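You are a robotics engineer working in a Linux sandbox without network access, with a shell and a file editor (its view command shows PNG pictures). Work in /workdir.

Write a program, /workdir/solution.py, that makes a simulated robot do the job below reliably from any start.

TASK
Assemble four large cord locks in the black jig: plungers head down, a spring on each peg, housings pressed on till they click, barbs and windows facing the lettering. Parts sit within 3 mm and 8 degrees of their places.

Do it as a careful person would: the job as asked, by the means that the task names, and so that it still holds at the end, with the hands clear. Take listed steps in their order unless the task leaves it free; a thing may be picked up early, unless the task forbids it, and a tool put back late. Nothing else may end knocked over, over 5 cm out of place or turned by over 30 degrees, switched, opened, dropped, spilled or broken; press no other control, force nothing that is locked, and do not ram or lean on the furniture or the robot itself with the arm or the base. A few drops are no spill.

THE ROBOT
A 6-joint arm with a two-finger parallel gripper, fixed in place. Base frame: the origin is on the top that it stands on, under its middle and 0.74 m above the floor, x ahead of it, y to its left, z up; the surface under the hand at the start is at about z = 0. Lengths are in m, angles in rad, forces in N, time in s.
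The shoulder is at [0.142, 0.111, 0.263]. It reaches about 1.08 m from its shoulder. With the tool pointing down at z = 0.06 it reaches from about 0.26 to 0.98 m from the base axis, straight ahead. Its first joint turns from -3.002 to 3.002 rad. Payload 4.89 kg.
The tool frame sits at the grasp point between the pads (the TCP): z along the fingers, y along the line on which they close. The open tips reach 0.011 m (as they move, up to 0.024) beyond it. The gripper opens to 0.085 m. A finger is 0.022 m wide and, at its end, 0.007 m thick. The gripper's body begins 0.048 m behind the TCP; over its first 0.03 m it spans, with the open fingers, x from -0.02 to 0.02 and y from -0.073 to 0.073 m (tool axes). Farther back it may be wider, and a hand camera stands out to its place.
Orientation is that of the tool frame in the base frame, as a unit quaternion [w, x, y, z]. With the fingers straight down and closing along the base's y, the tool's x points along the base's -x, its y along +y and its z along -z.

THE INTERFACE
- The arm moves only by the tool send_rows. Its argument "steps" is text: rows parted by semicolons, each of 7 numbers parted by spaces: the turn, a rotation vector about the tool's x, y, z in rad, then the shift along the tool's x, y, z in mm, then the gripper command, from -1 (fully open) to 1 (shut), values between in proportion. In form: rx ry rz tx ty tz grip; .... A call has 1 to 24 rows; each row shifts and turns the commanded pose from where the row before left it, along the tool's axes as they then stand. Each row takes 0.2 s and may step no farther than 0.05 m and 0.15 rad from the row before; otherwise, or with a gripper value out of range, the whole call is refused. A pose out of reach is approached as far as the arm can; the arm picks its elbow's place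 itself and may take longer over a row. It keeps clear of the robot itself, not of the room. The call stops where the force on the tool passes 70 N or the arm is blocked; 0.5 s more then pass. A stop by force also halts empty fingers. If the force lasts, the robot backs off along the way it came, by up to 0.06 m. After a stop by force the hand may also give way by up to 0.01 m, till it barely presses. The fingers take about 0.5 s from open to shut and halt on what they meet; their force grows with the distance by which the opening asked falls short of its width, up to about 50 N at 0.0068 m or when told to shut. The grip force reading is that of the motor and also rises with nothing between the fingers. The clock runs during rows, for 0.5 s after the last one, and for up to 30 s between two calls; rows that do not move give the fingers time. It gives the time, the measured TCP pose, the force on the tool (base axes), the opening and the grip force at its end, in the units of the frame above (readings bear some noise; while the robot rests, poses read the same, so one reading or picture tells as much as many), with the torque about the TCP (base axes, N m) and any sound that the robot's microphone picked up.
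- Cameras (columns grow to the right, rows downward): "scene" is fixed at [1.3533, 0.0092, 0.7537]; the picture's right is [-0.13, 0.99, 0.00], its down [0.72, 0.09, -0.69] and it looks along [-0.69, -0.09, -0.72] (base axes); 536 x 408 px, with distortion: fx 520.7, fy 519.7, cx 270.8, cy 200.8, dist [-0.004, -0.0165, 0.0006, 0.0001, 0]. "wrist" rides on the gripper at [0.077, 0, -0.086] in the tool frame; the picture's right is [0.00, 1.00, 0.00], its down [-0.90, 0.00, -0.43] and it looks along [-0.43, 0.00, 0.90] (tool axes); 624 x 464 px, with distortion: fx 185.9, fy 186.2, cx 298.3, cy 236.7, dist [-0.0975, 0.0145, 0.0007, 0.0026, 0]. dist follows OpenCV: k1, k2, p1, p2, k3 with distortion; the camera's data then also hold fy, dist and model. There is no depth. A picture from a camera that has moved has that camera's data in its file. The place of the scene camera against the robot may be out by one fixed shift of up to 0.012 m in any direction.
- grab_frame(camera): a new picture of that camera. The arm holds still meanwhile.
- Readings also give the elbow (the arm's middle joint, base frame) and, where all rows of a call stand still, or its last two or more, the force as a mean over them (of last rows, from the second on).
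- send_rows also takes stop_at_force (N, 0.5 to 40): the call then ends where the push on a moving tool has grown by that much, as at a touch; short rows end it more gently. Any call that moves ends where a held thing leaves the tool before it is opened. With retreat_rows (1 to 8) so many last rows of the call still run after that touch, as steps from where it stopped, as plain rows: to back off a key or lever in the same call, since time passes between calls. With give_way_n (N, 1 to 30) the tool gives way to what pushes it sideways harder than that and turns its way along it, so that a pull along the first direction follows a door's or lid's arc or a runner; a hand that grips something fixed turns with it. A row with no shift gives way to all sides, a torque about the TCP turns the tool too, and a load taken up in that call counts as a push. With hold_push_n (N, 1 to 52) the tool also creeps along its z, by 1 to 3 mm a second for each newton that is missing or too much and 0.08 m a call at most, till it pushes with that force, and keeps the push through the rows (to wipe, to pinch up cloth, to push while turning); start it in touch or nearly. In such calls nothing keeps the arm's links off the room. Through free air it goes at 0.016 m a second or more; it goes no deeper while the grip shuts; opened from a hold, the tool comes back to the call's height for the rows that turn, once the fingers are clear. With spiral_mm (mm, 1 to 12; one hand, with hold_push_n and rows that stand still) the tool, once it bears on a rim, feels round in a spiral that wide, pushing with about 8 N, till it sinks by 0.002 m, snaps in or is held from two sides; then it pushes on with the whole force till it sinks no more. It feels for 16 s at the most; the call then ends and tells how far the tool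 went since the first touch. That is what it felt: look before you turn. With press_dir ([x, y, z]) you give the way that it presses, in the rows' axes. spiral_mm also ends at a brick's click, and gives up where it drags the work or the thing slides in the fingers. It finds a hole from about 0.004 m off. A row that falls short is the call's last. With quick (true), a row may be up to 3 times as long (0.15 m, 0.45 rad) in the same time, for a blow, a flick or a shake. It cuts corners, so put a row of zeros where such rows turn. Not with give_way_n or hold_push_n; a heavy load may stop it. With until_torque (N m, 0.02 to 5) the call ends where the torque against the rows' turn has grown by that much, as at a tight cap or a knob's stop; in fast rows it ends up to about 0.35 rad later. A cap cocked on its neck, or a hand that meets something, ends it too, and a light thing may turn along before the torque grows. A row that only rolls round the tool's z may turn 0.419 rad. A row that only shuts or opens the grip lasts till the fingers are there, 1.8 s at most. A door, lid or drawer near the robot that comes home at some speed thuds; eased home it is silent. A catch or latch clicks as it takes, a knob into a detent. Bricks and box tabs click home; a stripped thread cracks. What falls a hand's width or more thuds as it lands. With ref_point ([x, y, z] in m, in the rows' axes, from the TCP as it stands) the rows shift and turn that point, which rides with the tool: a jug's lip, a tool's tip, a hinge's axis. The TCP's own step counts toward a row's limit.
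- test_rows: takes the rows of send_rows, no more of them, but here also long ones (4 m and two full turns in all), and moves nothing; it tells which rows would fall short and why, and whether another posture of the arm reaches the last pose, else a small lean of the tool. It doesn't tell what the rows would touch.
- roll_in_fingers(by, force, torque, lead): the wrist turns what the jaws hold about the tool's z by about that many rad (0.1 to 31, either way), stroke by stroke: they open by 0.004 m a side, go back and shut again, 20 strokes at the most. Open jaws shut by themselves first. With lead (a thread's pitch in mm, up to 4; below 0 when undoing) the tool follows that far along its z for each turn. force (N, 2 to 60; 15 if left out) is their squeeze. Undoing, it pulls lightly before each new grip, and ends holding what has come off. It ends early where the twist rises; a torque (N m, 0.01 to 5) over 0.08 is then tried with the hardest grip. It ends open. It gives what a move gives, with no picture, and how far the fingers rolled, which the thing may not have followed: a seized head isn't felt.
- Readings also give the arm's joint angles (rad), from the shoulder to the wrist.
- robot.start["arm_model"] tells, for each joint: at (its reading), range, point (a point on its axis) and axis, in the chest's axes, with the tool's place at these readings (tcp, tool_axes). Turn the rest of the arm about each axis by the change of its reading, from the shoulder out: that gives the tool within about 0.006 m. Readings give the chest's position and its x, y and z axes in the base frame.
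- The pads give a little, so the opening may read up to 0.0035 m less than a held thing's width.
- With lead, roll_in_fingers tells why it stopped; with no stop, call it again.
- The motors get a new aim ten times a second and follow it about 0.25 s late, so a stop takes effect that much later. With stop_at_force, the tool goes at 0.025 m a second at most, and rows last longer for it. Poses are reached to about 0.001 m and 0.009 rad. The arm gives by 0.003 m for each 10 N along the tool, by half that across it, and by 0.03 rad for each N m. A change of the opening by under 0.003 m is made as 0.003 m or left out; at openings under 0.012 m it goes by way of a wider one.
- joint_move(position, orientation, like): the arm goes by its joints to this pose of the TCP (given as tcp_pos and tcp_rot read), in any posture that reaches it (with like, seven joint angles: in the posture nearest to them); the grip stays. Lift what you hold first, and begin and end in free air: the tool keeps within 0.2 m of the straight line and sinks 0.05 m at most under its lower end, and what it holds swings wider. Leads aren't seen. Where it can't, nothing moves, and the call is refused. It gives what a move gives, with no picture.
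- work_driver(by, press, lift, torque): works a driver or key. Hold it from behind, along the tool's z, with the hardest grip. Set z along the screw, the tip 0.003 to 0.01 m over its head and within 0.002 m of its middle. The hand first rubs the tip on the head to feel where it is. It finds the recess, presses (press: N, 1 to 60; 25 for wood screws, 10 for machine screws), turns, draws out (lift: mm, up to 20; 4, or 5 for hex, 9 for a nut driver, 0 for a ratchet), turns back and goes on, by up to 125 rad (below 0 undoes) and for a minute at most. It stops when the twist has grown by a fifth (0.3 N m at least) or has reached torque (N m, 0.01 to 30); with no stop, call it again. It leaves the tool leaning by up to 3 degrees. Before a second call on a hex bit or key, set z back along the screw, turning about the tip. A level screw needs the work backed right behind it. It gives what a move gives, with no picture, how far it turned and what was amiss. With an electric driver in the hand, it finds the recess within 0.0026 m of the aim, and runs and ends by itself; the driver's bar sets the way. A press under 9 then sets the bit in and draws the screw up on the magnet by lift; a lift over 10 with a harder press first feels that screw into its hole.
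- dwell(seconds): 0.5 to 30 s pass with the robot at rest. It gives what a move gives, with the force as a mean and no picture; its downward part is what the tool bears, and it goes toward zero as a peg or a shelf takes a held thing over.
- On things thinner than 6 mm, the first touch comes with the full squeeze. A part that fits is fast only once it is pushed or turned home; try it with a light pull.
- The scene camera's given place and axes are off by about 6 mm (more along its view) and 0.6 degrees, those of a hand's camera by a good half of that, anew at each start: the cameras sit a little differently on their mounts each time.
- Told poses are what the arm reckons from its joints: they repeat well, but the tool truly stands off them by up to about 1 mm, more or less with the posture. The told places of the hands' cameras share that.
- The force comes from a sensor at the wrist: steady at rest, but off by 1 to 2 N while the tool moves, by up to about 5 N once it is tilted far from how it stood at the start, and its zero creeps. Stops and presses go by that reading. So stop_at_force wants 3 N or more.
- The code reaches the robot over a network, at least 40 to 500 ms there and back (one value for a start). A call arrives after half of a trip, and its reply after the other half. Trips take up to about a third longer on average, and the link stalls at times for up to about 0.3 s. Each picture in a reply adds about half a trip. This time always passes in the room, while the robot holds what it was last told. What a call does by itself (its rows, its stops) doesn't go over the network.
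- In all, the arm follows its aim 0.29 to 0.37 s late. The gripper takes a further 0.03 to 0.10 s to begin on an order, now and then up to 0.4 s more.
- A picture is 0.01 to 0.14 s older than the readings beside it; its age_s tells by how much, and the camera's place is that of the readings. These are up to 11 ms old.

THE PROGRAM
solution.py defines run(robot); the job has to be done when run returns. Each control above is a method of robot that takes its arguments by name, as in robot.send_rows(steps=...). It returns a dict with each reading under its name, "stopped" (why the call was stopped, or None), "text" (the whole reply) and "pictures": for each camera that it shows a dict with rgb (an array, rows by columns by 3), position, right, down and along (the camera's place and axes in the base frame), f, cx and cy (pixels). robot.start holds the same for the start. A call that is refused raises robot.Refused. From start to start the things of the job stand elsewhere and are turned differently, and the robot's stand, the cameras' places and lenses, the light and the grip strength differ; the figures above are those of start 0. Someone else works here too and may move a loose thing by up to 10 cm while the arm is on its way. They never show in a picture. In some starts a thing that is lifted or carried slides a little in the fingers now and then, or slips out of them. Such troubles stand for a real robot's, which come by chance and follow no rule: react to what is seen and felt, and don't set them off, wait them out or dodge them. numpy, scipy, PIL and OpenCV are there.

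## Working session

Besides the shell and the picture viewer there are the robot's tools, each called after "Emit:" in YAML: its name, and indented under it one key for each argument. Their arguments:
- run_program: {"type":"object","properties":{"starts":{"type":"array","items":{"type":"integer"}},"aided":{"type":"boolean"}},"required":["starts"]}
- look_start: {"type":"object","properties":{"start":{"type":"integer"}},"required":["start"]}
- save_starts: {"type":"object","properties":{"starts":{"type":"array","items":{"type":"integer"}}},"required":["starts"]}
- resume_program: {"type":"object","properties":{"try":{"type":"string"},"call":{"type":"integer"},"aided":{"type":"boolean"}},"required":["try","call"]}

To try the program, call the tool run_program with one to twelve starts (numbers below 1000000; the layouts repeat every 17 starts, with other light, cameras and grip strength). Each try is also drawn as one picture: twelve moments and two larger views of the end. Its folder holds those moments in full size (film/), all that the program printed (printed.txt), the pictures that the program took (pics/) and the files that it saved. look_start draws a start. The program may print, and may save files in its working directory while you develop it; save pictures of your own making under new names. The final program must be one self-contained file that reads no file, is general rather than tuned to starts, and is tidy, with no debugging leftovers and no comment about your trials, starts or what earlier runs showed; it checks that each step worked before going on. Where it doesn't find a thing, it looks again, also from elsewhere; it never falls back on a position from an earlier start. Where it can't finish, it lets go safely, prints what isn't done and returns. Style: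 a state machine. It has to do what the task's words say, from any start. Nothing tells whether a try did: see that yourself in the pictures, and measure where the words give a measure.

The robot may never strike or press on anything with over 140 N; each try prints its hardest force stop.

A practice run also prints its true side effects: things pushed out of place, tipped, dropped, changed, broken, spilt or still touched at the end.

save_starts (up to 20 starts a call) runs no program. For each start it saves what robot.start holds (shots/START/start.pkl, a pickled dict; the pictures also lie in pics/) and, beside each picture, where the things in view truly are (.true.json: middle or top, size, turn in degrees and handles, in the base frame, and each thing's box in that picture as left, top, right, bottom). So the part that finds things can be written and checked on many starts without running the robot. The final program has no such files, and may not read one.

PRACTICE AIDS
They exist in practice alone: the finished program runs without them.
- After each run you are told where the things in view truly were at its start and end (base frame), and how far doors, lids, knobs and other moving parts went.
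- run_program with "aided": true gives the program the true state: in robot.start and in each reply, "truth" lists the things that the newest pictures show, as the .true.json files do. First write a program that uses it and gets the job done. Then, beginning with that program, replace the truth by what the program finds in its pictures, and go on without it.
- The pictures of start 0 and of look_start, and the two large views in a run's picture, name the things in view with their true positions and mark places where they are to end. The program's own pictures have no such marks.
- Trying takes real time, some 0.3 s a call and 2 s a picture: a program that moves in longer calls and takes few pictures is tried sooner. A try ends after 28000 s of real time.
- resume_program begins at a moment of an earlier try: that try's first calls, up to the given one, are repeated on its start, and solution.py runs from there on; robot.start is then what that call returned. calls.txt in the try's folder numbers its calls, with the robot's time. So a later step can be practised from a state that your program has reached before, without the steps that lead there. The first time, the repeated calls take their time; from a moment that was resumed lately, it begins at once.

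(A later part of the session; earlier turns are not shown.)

View /workdir/runs/056_start134/film.png

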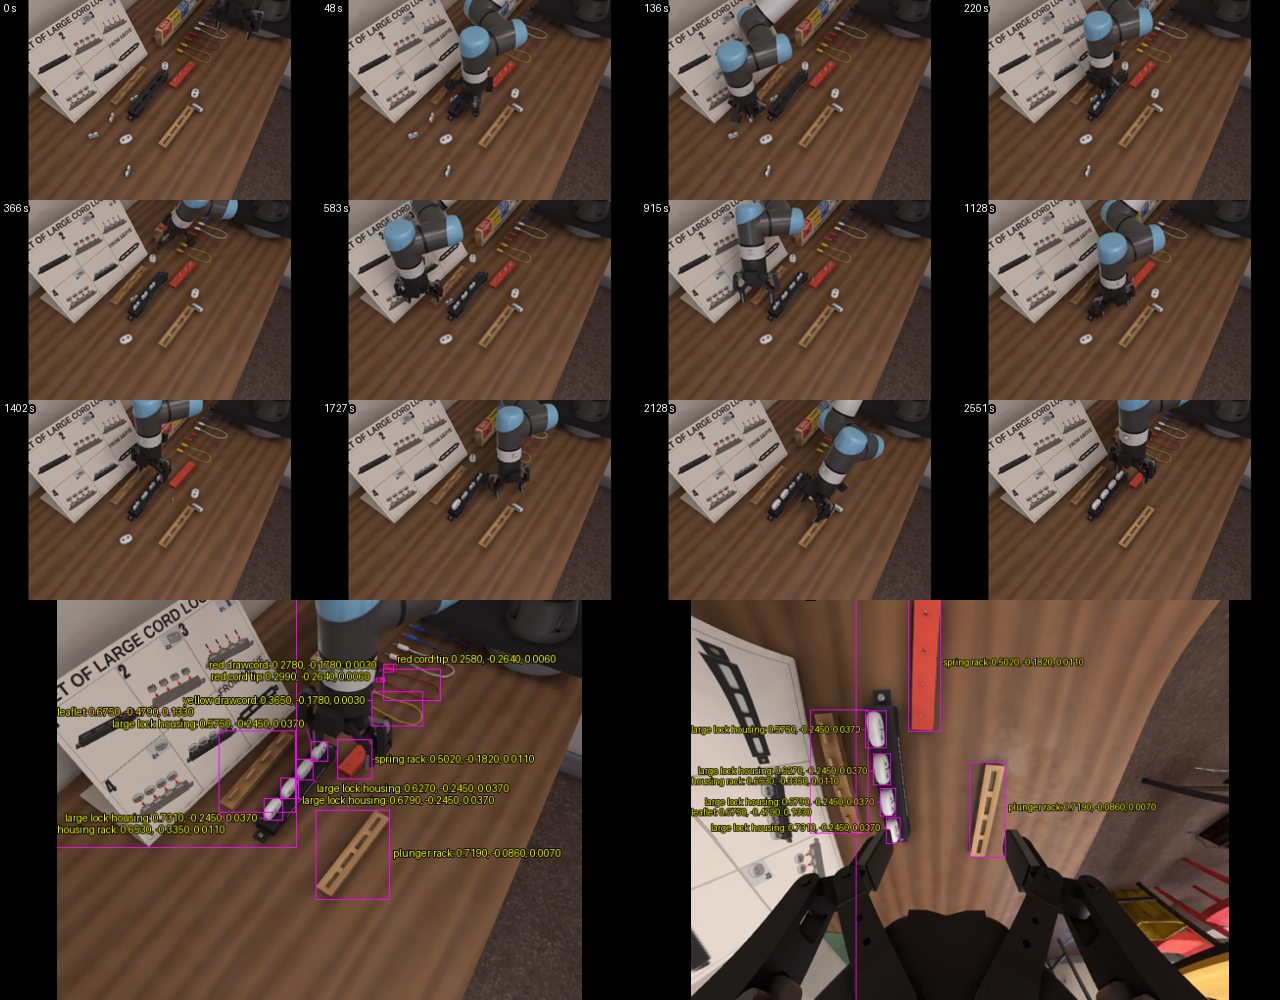

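```bash
cd /workdir && cat src/a_geometry.py src/c_view.py src/e_fit.py
```

```text
"""Assembles four cord locks in the jig: plungers, then springs, then housings.

Lengths are in metres; a pose is a 4 x 4 matrix in the robot's base frame.
"""
from dataclasses import dataclass, field
from enum import Enum, auto
from functools import cached_property, lru_cache
from itertools import islice, product
from typing import Callable

import cv2
import numpy as np
from scipy import ndimage
from scipy.optimize import least_squares
from scipy.spatial import cKDTree
from scipy.spatial.transform import Rotation

MM = 0.001
DEG = np.pi / 180
EX, EY, EZ = np.eye(3)


# ---------------------------------------------------------------- geometry

def unit(v):
    v = np.asarray(v, float)
    return v / np.maximum(np.sqrt(np.einsum("...i,...i", v, v)), 1e-12)[..., None]


def shift(x=0.0, y=0.0, z=0.0):
    pose = np.eye(4)
    pose[:3, 3] = x, y, z
    return pose


def turn(rotvec):
    pose = np.eye(4)
    pose[:3, :3] = cv2.Rodrigues(np.asarray(rotvec, float))[0]
    return pose


def frame(axes, origin):
    pose = np.eye(4)
    pose[:3, :3], pose[:3, 3] = axes, origin
    return pose


def inverse(pose):
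    return frame(pose[:3, :3].T, -pose[:3, 3] @ pose[:3, :3])


def carry(pose, points):
    return np.asarray(points, float) @ pose[:3, :3].T + pose[:3, 3]


def rotvec_of(matrix):
    return Rotation.from_matrix(matrix[:3, :3]).as_rotvec()


def nudge(pose, step):
    """The pose turned about its own origin by step[3:] and shifted by step[:3]."""
    return frame(turn(step[3:])[:3, :3] @ pose[:3, :3], pose[:3, 3] + step[:3])


def raised(pose, height):
    return shift(0, 0, height) @ pose


def gap(start, end):
    """The step that nudges one pose onto another."""
    return np.r_[end[:3, 3] - start[:3, 3], rotvec_of(end[:3, :3] @ start[:3, :3].T)]


def apart(first, second):
    """The level distance between places."""
    return np.linalg.norm((first - second)[..., :2], axis=-1)


def heading(pose):
    return np.arctan2(pose[1, 0], pose[0, 0])


def slant(direction):
    """The angle from the vertical."""
    return np.arccos(np.clip(direction[2], -1, 1))


def on_table(x, y, yaw, z=0.0):
    return shift(x, y, z) @ turn(EZ * yaw)


def tool_pose(position, yaw, tilt=0.0):
    """Fingers down, the camera looking towards yaw; a tilt swings the fingers that way too."""
    return shift(*position) @ turn(EZ * yaw) @ turn(EY * (np.pi - tilt))


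class Box:
    def __init__(self, pose, low, high):
        low, high = np.asarray(low, float), np.asarray(high, float)
        self.pose = pose @ shift(*(low + high) / 2)
        self.half = np.abs(high - low) / 2

    def local(self, points):
        return (points - self.pose[:3, 3]) @ self.pose[:3, :3]

    def corners(self):
        return carry(self.pose, (np.indices((2, 2, 2)).reshape(3, -1).T * 2 - 1) * self.half)

    def distance(self, points):
        x, y, z = (np.abs(along) - half for along, half in zip(np.moveaxis(self.local(points), -1, 0), self.half))
        outside = np.sqrt(np.maximum(x, 0) ** 2 + np.maximum(y, 0) ** 2 + np.maximum(z, 0) ** 2)
        return outside + np.minimum(np.maximum(np.maximum(x, y), z), 0)

    def hides(self, eye, points):
        """Which of the points lie behind or in the box, seen from the eye."""
        enter, leave = 0.0, 1.0
        for start, end, half in zip(self.local(eye), np.moveaxis(self.local(points), -1, 0), self.half):
            way = end - start + 1e-12
            a, b = (-half - start) / way, (half - start) / way
            enter, leave = np.maximum(enter, np.minimum(a, b)), np.minimum(leave, np.maximum(a, b))
        return enter < leave


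# ---------------------------------------------------------------- pictures

class Mount:
    """How the hand camera truly sits against its told place, in its own axes."""

    def __init__(self):
        self.offset = np.eye(4)

    def correct(self, step):
        self.offset = self.offset @ frame(turn(step[3:])[:3, :3], step[:3])


class View:
    """One picture with its camera, and the hand if that stands in the picture."""

    def __init__(self, picture, mount=None, opening=None):
        u, _, vt = np.linalg.svd(np.stack([picture["right"], picture["down"], picture["along"]], 1))
        self.told = frame(u @ vt, picture["position"])
        self.mount = mount or Mount()
        self.focal = np.array([picture["f"], picture.get("fy", picture["f"])])
        self.centre = np.array([picture["cx"], picture["cy"]])
        self.dist = np.asarray(picture.get("dist", np.zeros(5)), float)
        self.rgb = np.asarray(picture["rgb"], np.float32)
        self.table = table_colour(self.rgb[:len(self.rgb) * 2 // 3:3, ::3])
        self.tool = self.told @ inverse(CAMERA_IN_TOOL)
        self.hand = [] if opening is None else hand_boxes(self.tool, opening, margin=1 * MM)
        self._channels = {}

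    def channel(self, name):
        """A mix of the colours that is high on one kind of thing and low on the table, in light or shade."""
        if name not in self._channels:
            red, green, blue = np.moveaxis(self.rgb / self.table.astype(np.float32), -1, 0)
            ratio = self.table[2] / self.table[0]
            self._channels[name] = {
                "white": lambda: (blue - red) * ratio / (1 - ratio),
                "black": lambda: 1 + (ratio * blue - red) / (1 - ratio),
                "red": lambda: red - green,
                "wood": lambda: 2 * (green - blue),
                "light": lambda: self.rgb.mean(-1) / self.table[0],
                "foreign": lambda: np.hypot((blue - red) / 0.3, (green - 0.6 * red - 0.4 * blue) / 0.06) / (red + 0.1),
            }[name]().astype(np.float32)
        return self._channels[name]

    def hidden(self, points, boxes=()):
        covered = np.zeros(points.shape[:-1], bool)
        for box in (*self.hand, *boxes):
            covered |= box.hides(self.eye, points)
        return covered

    def silhouette(self, boxes):
        """1 in the pixels that the boxes take."""
        rows, columns = self.rgb.shape[:2]
        ends = self.eye + self.rays(np.indices((columns // 3, rows // 3)).T * 3 + 1.0)
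        covered = np.any([np.zeros(len(ends), bool)] + [box.hides(self.eye, ends) for box in boxes], 0)
        return cv2.resize(covered.reshape(rows // 3, -1).astype(np.float32), (columns, rows))

    @cached_property
    def unobstructed(self):
        return np.pad(1 - self.silhouette(self.hand)[3:-3, 3:-3], 3)

    def mark_specks(self, grey_boxes):
        """Makes the channel "speck": white parts, which have to be whiter in front of grey things."""
        grey = cv2.dilate(self.silhouette(grey_boxes), np.ones((3, 3), np.uint8))
        self._channels["speck"] = ramp(without_sheen(self.channel("white")) - 0.45 * grey, 0.05, 0.4)

    def mark_steel(self, known_boxes):
        """Makes the channel "steel": thin grey things on any ground; nan where known things stand."""
        scale = self.focal[0] / self.eye[2]
        white = cv2.GaussianBlur(self.channel("white"), (0, 0), max(0.6, 0.55 * MM * scale))
        steel = ramp(cv2.morphologyEx(white, cv2.MORPH_TOPHAT, disc(5 * MM * scale)), 0.07, 0.25)
        steel = cv2.morphologyEx(steel, cv2.MORPH_CLOSE, disc(1.4 * MM * scale))
        self._channels["steel"] = np.where(self.silhouette(known_boxes) > 0.1, np.float32("nan"), steel)

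    def look_up(self, channel, points, boxes=()):
        """A channel's values where these points appear; nan for those out of sight or seen at too flat an angle."""
        uv = self.project(points)
        seen = (sample(self.unobstructed, uv) > 0.9) & (unit(points - self.eye)[..., 2] < -0.5)
        flat = points.reshape(-1, 3)
        low, high = np.array([(column.min(), column.max()) for column in flat.T]).T
        for box in boxes:
            if box.distance((low + high) / 2) < np.linalg.norm(high - low) / 2 + 0.05:
                seen[seen] = ~box.hides(self.eye, points[seen])
        return np.where(seen, sample(self.channel(channel), uv), np.nan)

    @property
    def pose(self):
        return self.told @ self.mount.offset

    @property
    def eye(self):
        return self.pose[:3, 3]

    def project(self, points):
        """Pixel coordinates of points; those behind the camera land far outside the picture."""
        pose = self.pose
        q = (points - pose[:3, 3]) @ pose[:3, :3]
        depth = np.maximum(q[..., 2], 1e-4)
        x, y = q[..., 0] / depth, q[..., 1] / depth
        r = x * x + y * y
        k1, k2, p1, p2, k3 = self.dist
        gain = 1 + r * (k1 + r * (k2 + r * k3))
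        uv = np.stack([x * gain + 2 * p1 * x * y + p2 * (r + 2 * x * x),
                       y * gain + p1 * (r + 2 * y * y) + 2 * p2 * x * y], -1) * self.focal + self.centre
        corner = np.hypot(*self.rgb.shape[:2]) / 2 / self.focal[0]
        uv[r > 2.0 * corner ** 2] = -1000.0
        return uv

    def rays(self, pixels):
        matrix = np.array([[self.focal[0], 0, self.centre[0]], [0, self.focal[1], self.centre[1]], [0, 0, 1]])
        flat = cv2.undistortPointsIter(np.asarray(pixels, float).reshape(-1, 1, 2), matrix, self.dist,
                                       None, None, (cv2.TERM_CRITERIA_COUNT, 40, 0))[:, 0]
        return unit(np.c_[flat, np.ones(len(flat))] @ self.pose[:3, :3].T)

    def framed(self, uv, margin=3):
        rows, columns = self.rgb.shape[:2]
        return ((uv[..., 0] >= margin) & (uv[..., 0] < columns - margin)
                & (uv[..., 1] >= margin) & (uv[..., 1] < rows - margin))


def sample(image, uv):
    """Bilinear values of an image at pixel coordinates of any shape."""
    flat = uv.reshape(-1, 2).astype(np.float32)
    count = len(flat)
    flat = np.pad(flat, ((0, -count % 1024 + 1024 * (count == 0)), (0, 0))).reshape(-1, 1024, 2)
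    values = cv2.remap(image, flat, None, cv2.INTER_LINEAR, borderMode=cv2.BORDER_REPLICATE)
    return values.reshape(-1, *image.shape[2:])[:count].reshape(uv.shape[:-1] + image.shape[2:])


class Plan:
    """A regular grid of points on a level plane."""

    def __init__(self, pose, low, high, pitch):
        self.pose, self.low, self.pitch = pose, np.asarray(low, float), pitch
        x, y = np.meshgrid(np.arange(low[0], high[0], pitch), np.arange(low[1], high[1], pitch))
        self.shape = x.shape
        self.points = carry(pose, np.stack([x, y, 0 * x], -1))

    def at(self, height):
        return self.points + EZ * height

    def cells(self, points):
        """Column and row of points."""
        return (carry(inverse(self.pose), points)[..., :2] - self.low) / self.pitch

    def grown(self, mask, margin):
        return cv2.dilate(mask.astype(np.uint8), disc(margin / self.pitch)) > 0

    def footprint(self, points, margin):
        """The cells under the convex hull of the points, and within a margin of it."""
        mask = np.zeros(self.shape, np.uint8)
        cv2.fillConvexPoly(mask, cv2.convexHull(np.rint(self.cells(points)).astype(np.int32)), 1)
        return self.grown(mask, margin)

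    def bar_mean(self, image, yaw, length, width, along=0.0, across=0.0):
        """For each cell, the mean of the image over a rectangle laid there."""
        reach = int(np.hypot(length / 2 + abs(along), width / 2 + abs(across)) / self.pitch) + 2
        x, y = np.meshgrid(*[np.arange(-reach, reach + 1) * self.pitch] * 2)
        angle = yaw - heading(self.pose)
        a = x * np.cos(angle) + y * np.sin(angle) - along
        b = y * np.cos(angle) - x * np.sin(angle) - across
        kernel = (np.clip((length / 2 - np.abs(a)) / self.pitch + 0.5, 0, 1)
                  * np.clip((width / 2 - np.abs(b)) / self.pitch + 0.5, 0, 1))
        return cv2.filter2D(image.astype(np.float32), -1, (kernel / kernel.sum()).astype(np.float32),
                            borderType=cv2.BORDER_CONSTANT)


def disc(radius):
    return cv2.getStructuringElement(cv2.MORPH_ELLIPSE, (2 * round(radius) + 1,) * 2)


def ramp(value, low, high):
    return np.clip((value - low) / (high - low), 0, 1)


def without_sheen(white):
    """Takes the broad gleam of the table's varnish out of the white channel."""
    small = np.clip(white[::4, ::4] * 100 + 100, 70, 130).astype(np.uint8)
    sheen = cv2.resize(cv2.medianBlur(small, 25).astype(np.float32), white.shape[::-1])
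    return white - (sheen - 100) / 100


def table_colour(colours):
    """The median of those colours that could be the wooden top."""
    colours = colours.reshape(-1, 3)
    red, green, blue = colours.T
    wooden = (red > 1.15 * green) & (red < 1.9 * green) & (green > 1.1 * blue) & (red > 30)
    return np.median(colours[wooden] if wooden.sum() > 50 else colours, axis=0)


def guess_jig(views, ruled_out):
    """The pose of what looks most like a black bar of the jig's size, in the arm's range and with wide bare table around."""
    plan = Plan(np.eye(4), (-0.1, -0.9), (1.1, 0.9), 4 * MM)
    points, sums = plan.at(0.012), 0.0
    for view in views:
        uv, sight = view.project(points), points - view.eye
        red, _, blue = np.moveaxis(sample(cv2.GaussianBlur(view.rgb, (0, 0), 0.7), uv) / view.table, -1, 0)
        cool = blue / (red + 0.02)
        sharpness = view.focal[0] * sight[..., 2] ** 2 / np.linalg.norm(sight, axis=-1) ** 3
        sums += sample(view.unobstructed, uv) * sharpness * np.array(
            [ramp(red, 0.7, 0.45) * ramp(cool, 1.0, 1.25), ramp(cool, 1.35, 1.15) * ramp(red, 0.3, 0.5), np.ones(plan.shape)])
    black, wood = sums[:2] / (sums[2] + 1)
    yaws = np.arange(0, 180, 6) * DEG
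    scores = []
    for yaw in yaws:
        sides = [plan.bar_mean(wood, yaw, 0.2, 0.014, across=side) for side in (-0.042, 0.042)]
        ends = [plan.bar_mean(wood, yaw, 0.02, 0.05, along=end) for end in (-0.14, 0.14)]
        scores.append(plan.bar_mean(black, yaw, 0.21, 0.032) * np.sqrt(np.maximum(sides[0] * sides[1], 0))
                      * (0.5 + 0.25 * (ends[0] + ends[1])))
    surround = cv2.blur(wood * (sums[2] > 1), (75, 75)) / (cv2.blur(1.0 * (sums[2] > 1), (75, 75)) + 0.02)
    allowed = np.all([np.abs(np.linalg.norm(points, axis=-1) - 0.68) < 0.3, *(apart(points, place) > 0.12 for place in ruled_out)], 0)
    scores = (np.array(scores) + 0.01) * ramp(surround, 0.45, 0.7) * allowed
    which, *cell = np.unravel_index(scores.argmax(), scores.shape)
    return on_table(*plan.points[tuple(cell)][:2], yaws[which])


# ---------------------------------------------------------------- fitting shapes to pictures

@dataclass
class Edges:
    """Outline points of a shape in one view, with how far outward the picture has each edge."""
    points: np.ndarray
    outward: np.ndarray
    offset: np.ndarray
    pixel: np.ndarray
    weight: np.ndarray


def find_edges(view, shape, pose, reach, boxes=()):
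    """Searches across the shape's outline, so far to either side, for the step in the picture."""
    points, outward = shape.outline(carry(inverse(pose), view.eye))
    points, outward = carry(pose, points), outward @ pose[:3, :3].T
    uv = view.project(points)
    keep = view.framed(uv, 5) & ~view.hidden(points + 0.5 * MM * outward, boxes)
    points, outward, uv = points[keep], outward[keep], uv[keep]
    if not keep.any():
        return Edges(points, outward, *np.zeros((3, 0)))
    sight = unit(points - view.eye)
    along = unit(view.project(points + 0.2 * MM * np.cross(sight, outward)) - uv)
    stride = view.project(points + 0.2 * MM * outward) - uv
    stride -= (stride * along).sum(1, keepdims=True) * along
    pixel = 0.2 * MM / np.linalg.norm(stride, axis=1)
    span = np.maximum(reach / pixel, 1.5)
    count = int(2 * min(span.max(), 30)) + 7
    steps = np.arange(-count, count + 1) * 0.5
    line = uv[:, None] + steps[:, None] * unit(stride)[:, None]
    profile = sum(sample(view.channel(shape.channel), line + side * along[:, None]) for side in (-0.8, 0, 0.8)) / 3
    drop = -ndimage.gaussian_filter1d(profile, 1.6, axis=1, order=1, mode="nearest") * 6
    peak = (drop >= np.roll(drop, 1, 1)) & (drop >= np.roll(drop, -1, 1)) & (np.abs(steps) <= span[:, None] + 0.5)
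    peak[:, [0, -1]] = False
    merit = np.where(peak, np.sqrt(np.maximum(drop, 0)) * np.exp(-0.5 * (steps / span[:, None]) ** 2), 0)
    best, rows = np.clip(merit.argmax(1), 1, 2 * count - 1), np.arange(len(points))
    left, top, right = (drop[rows, best + k] for k in (-1, 0, 1))
    place = steps[best] + 0.5 * np.clip(0.5 * (right - left) / np.maximum(2 * top - left - right, 1e-6), -1, 1)
    weight = ramp(top, 0.5 * shape.contrast, 2 * shape.contrast) * (merit.max(1) > 0)
    return Edges(points, outward, place * pixel, pixel, weight)


def edge_equations(edges, pivot, slack):
    """Weighted rows of a least-squares problem for a nudge about the pivot."""
    noise = np.hypot(0.5 * edges.pixel, 0.15 * MM)
    weight = np.sqrt(edges.weight / (1 + (edges.offset / np.maximum(slack, 1.2 * noise)) ** 2) ** 1.5) / noise
    rows = np.c_[edges.outward, np.cross(edges.points - pivot, edges.outward)]
    return rows * weight[:, None], edges.offset * weight


def agreement(found):
    """The share of outline points that have an edge where the shape puts them."""
    hits = np.concatenate([np.minimum(2 * e.weight, 1) * np.exp(-0.5 * (e.offset / np.hypot(0.7 * e.pixel, 0.3 * MM)) ** 2)
                           for e in found])
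    return float(hits.sum() / (len(hits) + 3))


def fit_pose(shape, pose, views, spread, reaches=(3, 2, 1.5, 1, 1, 1), boxes=(), anchor=None, axes=np.eye(3)):
    """Moves a shape onto its edges. It may stray from the anchor by about the spread: three shifts, three turns."""
    anchor = pose if anchor is None else anchor
    prior = np.kron(np.eye(2), axes.T) / np.asarray(spread)[:, None]
    for reach in np.array(reaches) * MM:
        found = [find_edges(view, shape, pose, reach, boxes) for view in views]
        rows, values = zip(*(edge_equations(edges, pose[:3, 3], reach / 2.5) for edges in found))
        step = np.linalg.lstsq(np.vstack([*rows, 3 * prior]), np.concatenate([*values, 3 * prior @ gap(pose, anchor)]),
                               rcond=None)[0]
        pose = nudge(pose, step)
    return Thing(shape, pose, agreement([find_edges(view, shape, pose, 1.5 * MM, boxes) for view in views]))


def mark_contrasts(mark, pose, views, boxes):
    """The mark's contrast in each view that shows its place."""
    contrasts = []
    for view in views:
        if mark.shows_from(unit(carry(inverse(pose), view.eye))):
            bright, dark = (view.look_up("light", carry(pose, points), boxes) for points in (mark.bright, mark.dark))
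            contrasts.append(np.log(bright + 0.05).mean() - np.log(dark + 0.05).mean())
    return [contrast for contrast in contrasts if np.isfinite(contrast)]


def read_marks(part, views, boxes):
    """Flips a part's pose the way that its marks tell. Gives the lead of that way over the next best."""
    votes = []
    for flip in part.shape.flips:
        votes.append(sum(np.clip((contrast - mark.threshold) / mark.scale, -1, 2) for mark in part.shape.marks
                         for contrast in mark_contrasts(mark, part.pose @ flip, views, boxes)))
    part.pose = part.pose @ part.shape.flips[int(np.argmax(votes))]
    return np.diff(np.sort(votes))[-1]


def spread_of(sideways, upward, leaning, turning):
    return np.array([sideways * MM, sideways * MM, upward * MM, leaning * DEG, leaning * DEG, turning * DEG])


def calibrate(mount, things, views, reaches):
    """Fits the camera's place on the hand together with the poses of things, given as [shape, pose, spread]."""
    anchors = [pose for _, pose, _ in things]
    size = 6 * len(things) + 6
    for reach in np.array(reaches) * MM:
        stiffness = 1 / np.r_[[4 * MM] * 3, [0.4 * DEG] * 3]
        matrix = [np.c_[np.zeros((6, size - 6)), np.diag(stiffness)]]
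        values = [stiffness * gap(mount.offset, np.eye(4))]
        for index, (shape, pose, spread) in enumerate(things):
            matrix.append(np.zeros((6, size)))
            matrix[-1][:, 6 * index:6 * index + 6] = np.diag(3 / spread)
            values.append(3 / spread * gap(pose, anchors[index]))
            for view in views:
                edges = find_edges(view, shape, pose, reach)
                rows, offsets = edge_equations(edges, pose[:3, 3], reach / 2.5)
                matrix.append(np.zeros((len(rows), size)))
                matrix[-1][:, 6 * index:6 * index + 6] = rows
                matrix[-1][:, -6:] = -edge_equations(edges, view.eye, reach / 2.5)[0] @ np.kron(np.eye(2), view.pose[:3, :3])
                values.append(offsets)
        step = np.linalg.lstsq(np.vstack(matrix), np.concatenate(values), rcond=None)[0]
        for index, thing in enumerate(things):
            thing[1] = nudge(thing[1], step[6 * index:6 * index + 6])
        mount.correct(step[-6:])
```

```bash
cd /workdir && cat src/h_look.py
```

```text
# ---------------------------------------------------------------- going about and looking

SAME_PLACE = 0.022


class Setback(Exception):
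    """A step did not work as planned."""


class Scout:
    """Takes the hand across the table and keeps the bench up to date with what its camera shows."""

    def __init__(self, robot):
        self.arm = Arm(robot)
        self.bench = Bench(self.arm.linkage)
        self.mount = Mount()
        self.area = np.eye(4)
        self.lowest = 0.13
        self.fixtures, self.fixed_bulk = 0.0, False
        self.thorough = False

    def way_to(self, goal, overhang=0.0):
        """Waypoints to the goal, by way of the jig if need be; None if there is no free way."""
        start, opening = self.arm.aim, max(self.arm.opening, round(self.arm.width, 3))
        middle = tool_pose(carry(self.area, (-0.08, 0, 0.2)), heading(self.area))
        for stations in ([start, goal], [start, middle, goal]):
            legs = [self.bench.route(*leg, opening, overhang) for leg in zip(stations, stations[1:])]
            if all(legs):
                return sum(legs, [])
        return None

    def travel(self, goal, overhang=0.0):
        stops = self.way_to(goal, overhang)
        if not stops:
            raise Setback("no free way")
        self.go(stops)
        if self.arm.fell_short:
            raise Setback("out of reach")

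    def go(self, stops):
        """Runs through the waypoints. Where the arm bumps into something, that place is shunned from then on."""
        if not self.arm.move(*stops, rest=2) and not self.arm.fell_short:
            if "left the tool" in self.arm.reading["stopped"]:
                raise Setback("the part has slipped from the fingers")
            self.bench.bumps.append(self.arm.pose[:3, 3])
            raise Setback("stopped on the way")

    def set_fingers(self, opening):
        """Opens or shuts the empty hand, high enough for the fingers to sweep clear of everything."""
        arm, cloud = self.arm, self.bench.cloud()
        if opening != arm.opening:
            low = raised(arm.aim, max(0.0, TRAVEL_HEIGHT - underside(arm.aim, min(opening, arm.opening))))
            clear = (pose for lift in (0.0, 0.03, 0.06, 0.1) for pose in [raised(low, lift)]
                     if all(self.bench.room(pose, width, cloud) > 8 * MM for width in np.linspace(arm.opening, opening, 4)))
            self.go([next(clear, low)])
            arm.set_opening(opening)

    def snap(self):
        return View(self.arm.picture(), self.mount, self.arm.width)

    def look(self, target, sight, yaw):
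        """A list with the view of the target from the end of the sight vector; empty if the camera cannot get there."""
        tool = self.bench.viewpoint(target, target + sight, yaw, self.lowest)
        self.set_fingers(FULL_OPENING)
        stops = tool is not None and self.way_to(tool)
        if not stops:
            return []
        self.go(stops)
        return [self.snap()]

    def look_in_area(self, target, sight, yaw):
        return self.look(carry(self.area, target), self.area[:3, :3] @ sight, heading(self.area) + yaw * DEG)

    def handy_yaw(self, pose):
        """That direction along a thing in which the wrist is least wound up."""
        yaws = heading(pose), heading(pose) + np.pi
        return min(yaws, key=lambda yaw: abs(self.arm.linkage.roll(tool_pose(pose[:3, 3], yaw))))

    def seek_jig(self):
        """Steps towards the likeliest place, looking anew with both cameras after each step. True once the jig is found."""
        arm, views, ruled_out = self.arm, [], []
        arm.move(raised(arm.aim, max(0.0, 0.32 - arm.aim[2, 3])))
        for _ in range(12):
            views.append(self.snap())
            guess = guess_jig([View(arm.picture("scene")), *views], ruled_out)
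            way = (guess - arm.aim)[:3, 3] * (1, 1, 0)
            try:
                if np.linalg.norm(way) < 0.2 and len(views) > 1:
                    self.spot_jig(guess)
                    return True
                self.travel(shift(*way * 0.17 / max(np.linalg.norm(way), 0.17)) @ arm.aim)
            except Setback:
                ruled_out.append(guess[:3, 3])
        return False

    def spot_jig(self, guess):
        """Looks down on a guess from high up, and finds the jig there and the leaflet behind it."""
        self.lowest, views = 0.29, []
        for _ in range(2):
            self.area = on_table(*guess[:2, 3], self.handy_yaw(guess))
            views += [view for x in (-0.06, 0.08) for view in self.look_in_area((x, 0, 0), (-0.1, 0, 0.40), 0)]
            score, guess = find_bars(JIG, Plan(self.area, (-0.25, -0.2), (0.25, 0.2), 2 * MM), views, np.arange(0, 180, 2) * DEG)[0]
            if score < 0.5:
                raise Setback("the jig is not there")
            if apart(guess[:3, 3], self.area[:3, 3]) < 0.05 and abs(guess[:3, 0] @ self.area[:3, 1]) < 0.25:
                break
        self.area = on_table(*guess[:2, 3], self.handy_yaw(guess))
        self.bench.jig = Thing(JIG, self.area)
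        self.bench.walls = find_leaflet(Plan(self.area, (-0.5, -0.4), (0.5, 0.4), 3 * MM), views, guess[:3, 3])

    def overview(self, wide):
        """Views that cover the table around the jig."""
        self.lowest, views = 0.125, []
        stations = (-0.38, -0.2, 0.0, 0.2, 0.38) if wide else (-0.29, -0.1, 0.09, 0.28)
        rows = (-0.27, -0.08, 0.08, 0.27) if wide else (-0.17, 0.0, 0.17)
        for index, x in enumerate(stations):
            for y in rows[::(-1) ** index]:
                if all(wall.distance(carry(self.area, (0, y, 0))) > 0.05 and wall.distance(carry(self.area, (0, y, 0.24))) > 0.13
                       for wall in self.bench.walls):
                    views += self.look_in_area((x, y, 0), (0, 0, 0.235), 0 if x < 0.15 else 150)
        return views

    def lock_views(self, locks):
        """Views of these locks, from high enough to clear what may lie on them."""
        self.lowest = 0.065
        return [view for lock in locks for view in self.views_around(self.bench.seat(lock, PLUNGER), PLUNGER.looks[0], 0.14)]

    def table_plan(self, pitch):
        return Plan(self.area, (-0.48, -0.39), (0.48, 0.39), pitch)

    def map_obstacles(self, views):
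        """Finds the racks, the clutter and the free spots; from then on the hand may come low."""
        bench, plan = self.bench, self.table_plan(3 * MM)
        bench.racks = find_racks(plan, views, bench.jig.boxes())
        bench.clutter, bare, bulky = find_clutter(plan, views, bench.blocks, bench.walls, self.fixed_bulk)
        bench.bulk_map = plan, (ndimage.distance_transform_edt(~bulky) * plan.pitch).astype(np.float32)
        spots = plan.points[::7, ::7][~plan.grown(~bare, 0.035)[::7, ::7]]
        spots = spots[bench.bulk_distance(spots) > 0.08]
        bench.spots = spots[[bench.linkage.spare_reach(tool_pose(spot + EZ * 0.1, 0)) > 0.05 for spot in spots]]
        self.lowest = 0.034

    def map_table(self, views):
        """Finds the obstacles and the loose parts; stray springs are sought only if some are missing."""
        bench = self.bench
        self.map_obstacles(views)
        bench.loose = [Thing(SPRING, pin, merit=0.9) for pin in bench.pins() if not pin_is_bare(pin[:3, 3], views)]
        self.note_parts(find_parts(self.table_plan(3 * MM), views, bench, self.thorough) + bench.fitted)
        if sum(part.shape is SPRING for part in bench.loose + bench.fitted) < len(SLOTS):
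            self.note_parts(find_springs(self.table_plan(2 * MM), views, bench, 8, self.fixtures))

    def note_fixtures(self, views):
        """Remembers the bulky things in view, and what looks like a spring and is none, such as screws and writing."""
        plan, distances = self.bench.bulk_map
        self.fixed_bulk = (distances == 0) & np.isfinite(mosaic(views, "light", plan.points, self.bench.walls)[0])
        self.fixtures = cv2.dilate(steel_map(self.table_plan(2 * MM), views, self.bench)[0], disc(2))

    def note_parts(self, parts):
        """Adds parts to the bench; what was taken for clutter at their places is explained by them."""
        bench = self.bench
        for part in parts:
            clear = cKDTree(part.points()[:, :2]).query(bench.clutter[:, :2], distance_upper_bound=0.02)[0] > 9 * MM
            bench.clutter = bench.clutter[clear | (bench.clutter[:, 2] > 0.0125)]
        bench.loose += [part for part in parts if part not in bench.fitted]

    def calibrate_on(self, views, reaches):
        """Fits the camera's place, together with the jig and the parts that rest level on the table."""
        bench = self.bench
        parts = [part for part in bench.loose if part.shape is not SPRING and part.merit > 0.62 and part.off_level() < 2.5 * MM]
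        things = [[JIG, on_table(*bench.jig.place[:2], heading(bench.jig.pose)), spread_of(10, 0.2, 0.05, 5)]]
        things += [[part.shape, part.levelled(), spread_of(3, 0.2, 1, 5)] for part in parts]
        calibrate(self.mount, things, views, reaches)
        for thing, (_, pose, _) in zip([bench.jig, *parts], things):
            thing.pose = pose
        bench.jig.pose = on_table(*bench.jig.place[:2], heading(bench.jig.pose))

    def jig_views(self):
        """Close views of the jig from all around."""
        stances = [((0.06, 0, 0.02), (0.03, 0, 0.12), 150), ((0, 0, 0.02), (0, 0, 0.14), 90), ((0, 0, 0.012), (0, -0.09, 0.11), 90),
                   ((0.05, 0, 0.02), (-0.04, 0, 0.12), 0), ((-0.06, 0, 0.02), (-0.03, 0, 0.12), 0),
                   ((0, 0, 0.012), (0, 0.09, 0.11), -90), ((0, 0, 0.02), (0, 0, 0.14), -90)]
        return [view for stance in stances for view in self.look_in_area(*stance)]

    def views_around(self, pose, leans, distance=0.105):
        """Views of a place from directions that lean so many degrees along and across the thing there."""
        yaw = self.handy_yaw(pose)
        sights = [turn(EZ * yaw)[:3, :3] @ (np.tan(along * DEG), np.tan(across * DEG), 1) for along, across in leans]
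        return [view for sight in sights for view in self.look(pose[:3, 3], sight * distance, yaw)]

    def rescan(self, centre, views, thorough):
        """Finds the white parts at a place anew, and those beside it as far as they are plain to see."""
        bench = self.bench
        found = find_parts(Plan(on_table(*centre[:2], 0), (-0.075, -0.075), (0.075, 0.075), 2 * MM), views, bench, thorough)
        found = [part for part in found if apart(part.place, centre) < (0.055 if part.merit > SURE else SAME_PLACE)]
        bench.loose = [part for part in bench.loose if part.shape is SPRING
                       or apart(part.place, centre) > (SAME_PLACE if part.merit > LIKELY else 0.045)
                       and all(apart(part.place, other.place) > 0.012 for other in found)]
        self.note_parts(found)
        return found

    def inspect(self, part):
        """Looks closely where a part was seen. Gives what is there now, or None."""
        if part.shape is not SPRING:
            seen = self.inspect_white(part)
        else:
            self.bench.loose.remove(part)
            seen = self.inspect_pin(part) if self.bench.on_pin(part) else self.inspect_stray(part)
        if seen:
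            seen.ground = self.bench.ground_under(seen)
            if seen.upright:
                seen.pose = on_table(*seen.place[:2], heading(seen.pose), seen.place[2])
            elif seen.shape is not SPRING and seen.off_level() < 1.2 * MM:
                seen.pose = seen.levelled()
        return seen

    def inspect_white(self, part):
        """Adds views till the part is found and its sides are told apart."""
        views, seen = [], None
        for leans in part.shape.looks:
            views += self.views_around(part.pose, leans)
            seen = nearest(self.rescan(part.place, views, self.thorough or len(views) > 3), part.place, LIKELY)
            if seen:
                part = seen
                if read_marks(seen, views, self.bench.boxes()) > 1.2 or seen.shape is PLUNGER and not seen.upright:
                    break
        return seen

    def inspect_pin(self, spring):
        """Measures the rack again, and with it the pin that the spring stands on."""
        bench, rack = self.bench, self.bench.spring_rack
        views = self.views_around(spring.pose @ turn(EZ * np.pi / 2), SPRING.looks[0], distance=0.12)
        seen = fit_block(SPRING_RACK, rack.pose, views)
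        if seen.agreement < 0.35 or apart(seen.place, rack.place) > 6 * MM:
            raise Setback("the spring rack is not where it was")
        moved = on_table(*seen.place[:2], heading(seen.pose)) @ inverse(rack.pose)
        for thing in [spring, rack, *(part for part in bench.loose if part.shape is SPRING and bench.on_pin(part))]:
            thing.pose = moved @ thing.pose
        if pin_is_bare(spring.place, views):
            return None
        bench.loose.append(spring)
        return spring

    def inspect_stray(self, spring):
        views, plan = [], Plan(on_table(*spring.place[:2], 0), (-0.025, -0.025), (0.025, 0.025), 1 * MM)
        for leans in SPRING.looks:
            views += self.views_around(spring.pose @ turn(EZ * np.pi / 2), leans, distance=0.09)
            seen = nearest(find_springs(plan, views, self.bench, 3), spring.place, 0.42)
            if seen:
                self.align_with_block(seen)
                self.note_parts([seen])
                return seen
        return None

    def align_with_block(self, spring):
        """A spring that stands, or lies nearly along the block beside it, is best taken square to that block."""
        block = min(self.bench.blocks, key=lambda block: block.boxes()[0].distance(spring.place))
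        along, across, _ = spring.pose[:3, 2] @ block.pose[:3, :3]
        if spring.upright:
            spring.pose = on_table(*spring.place[:2], heading(block.pose) + np.pi / 2, spring.place[2])
        elif abs(along) > np.cos(8 * DEG):
            spring.pose = nudge(spring.pose, np.r_[0, 0, 0, -EZ * np.arctan(across / along)])


def nearest(parts, place, least_merit):
    """The well-seen part at or close to a place, if there is one."""
    parts = [part for part in parts if part.merit > least_merit and apart(part.place, place) < SAME_PLACE]
    return min(parts, key=lambda part: apart(part.place, place), default=None)
```

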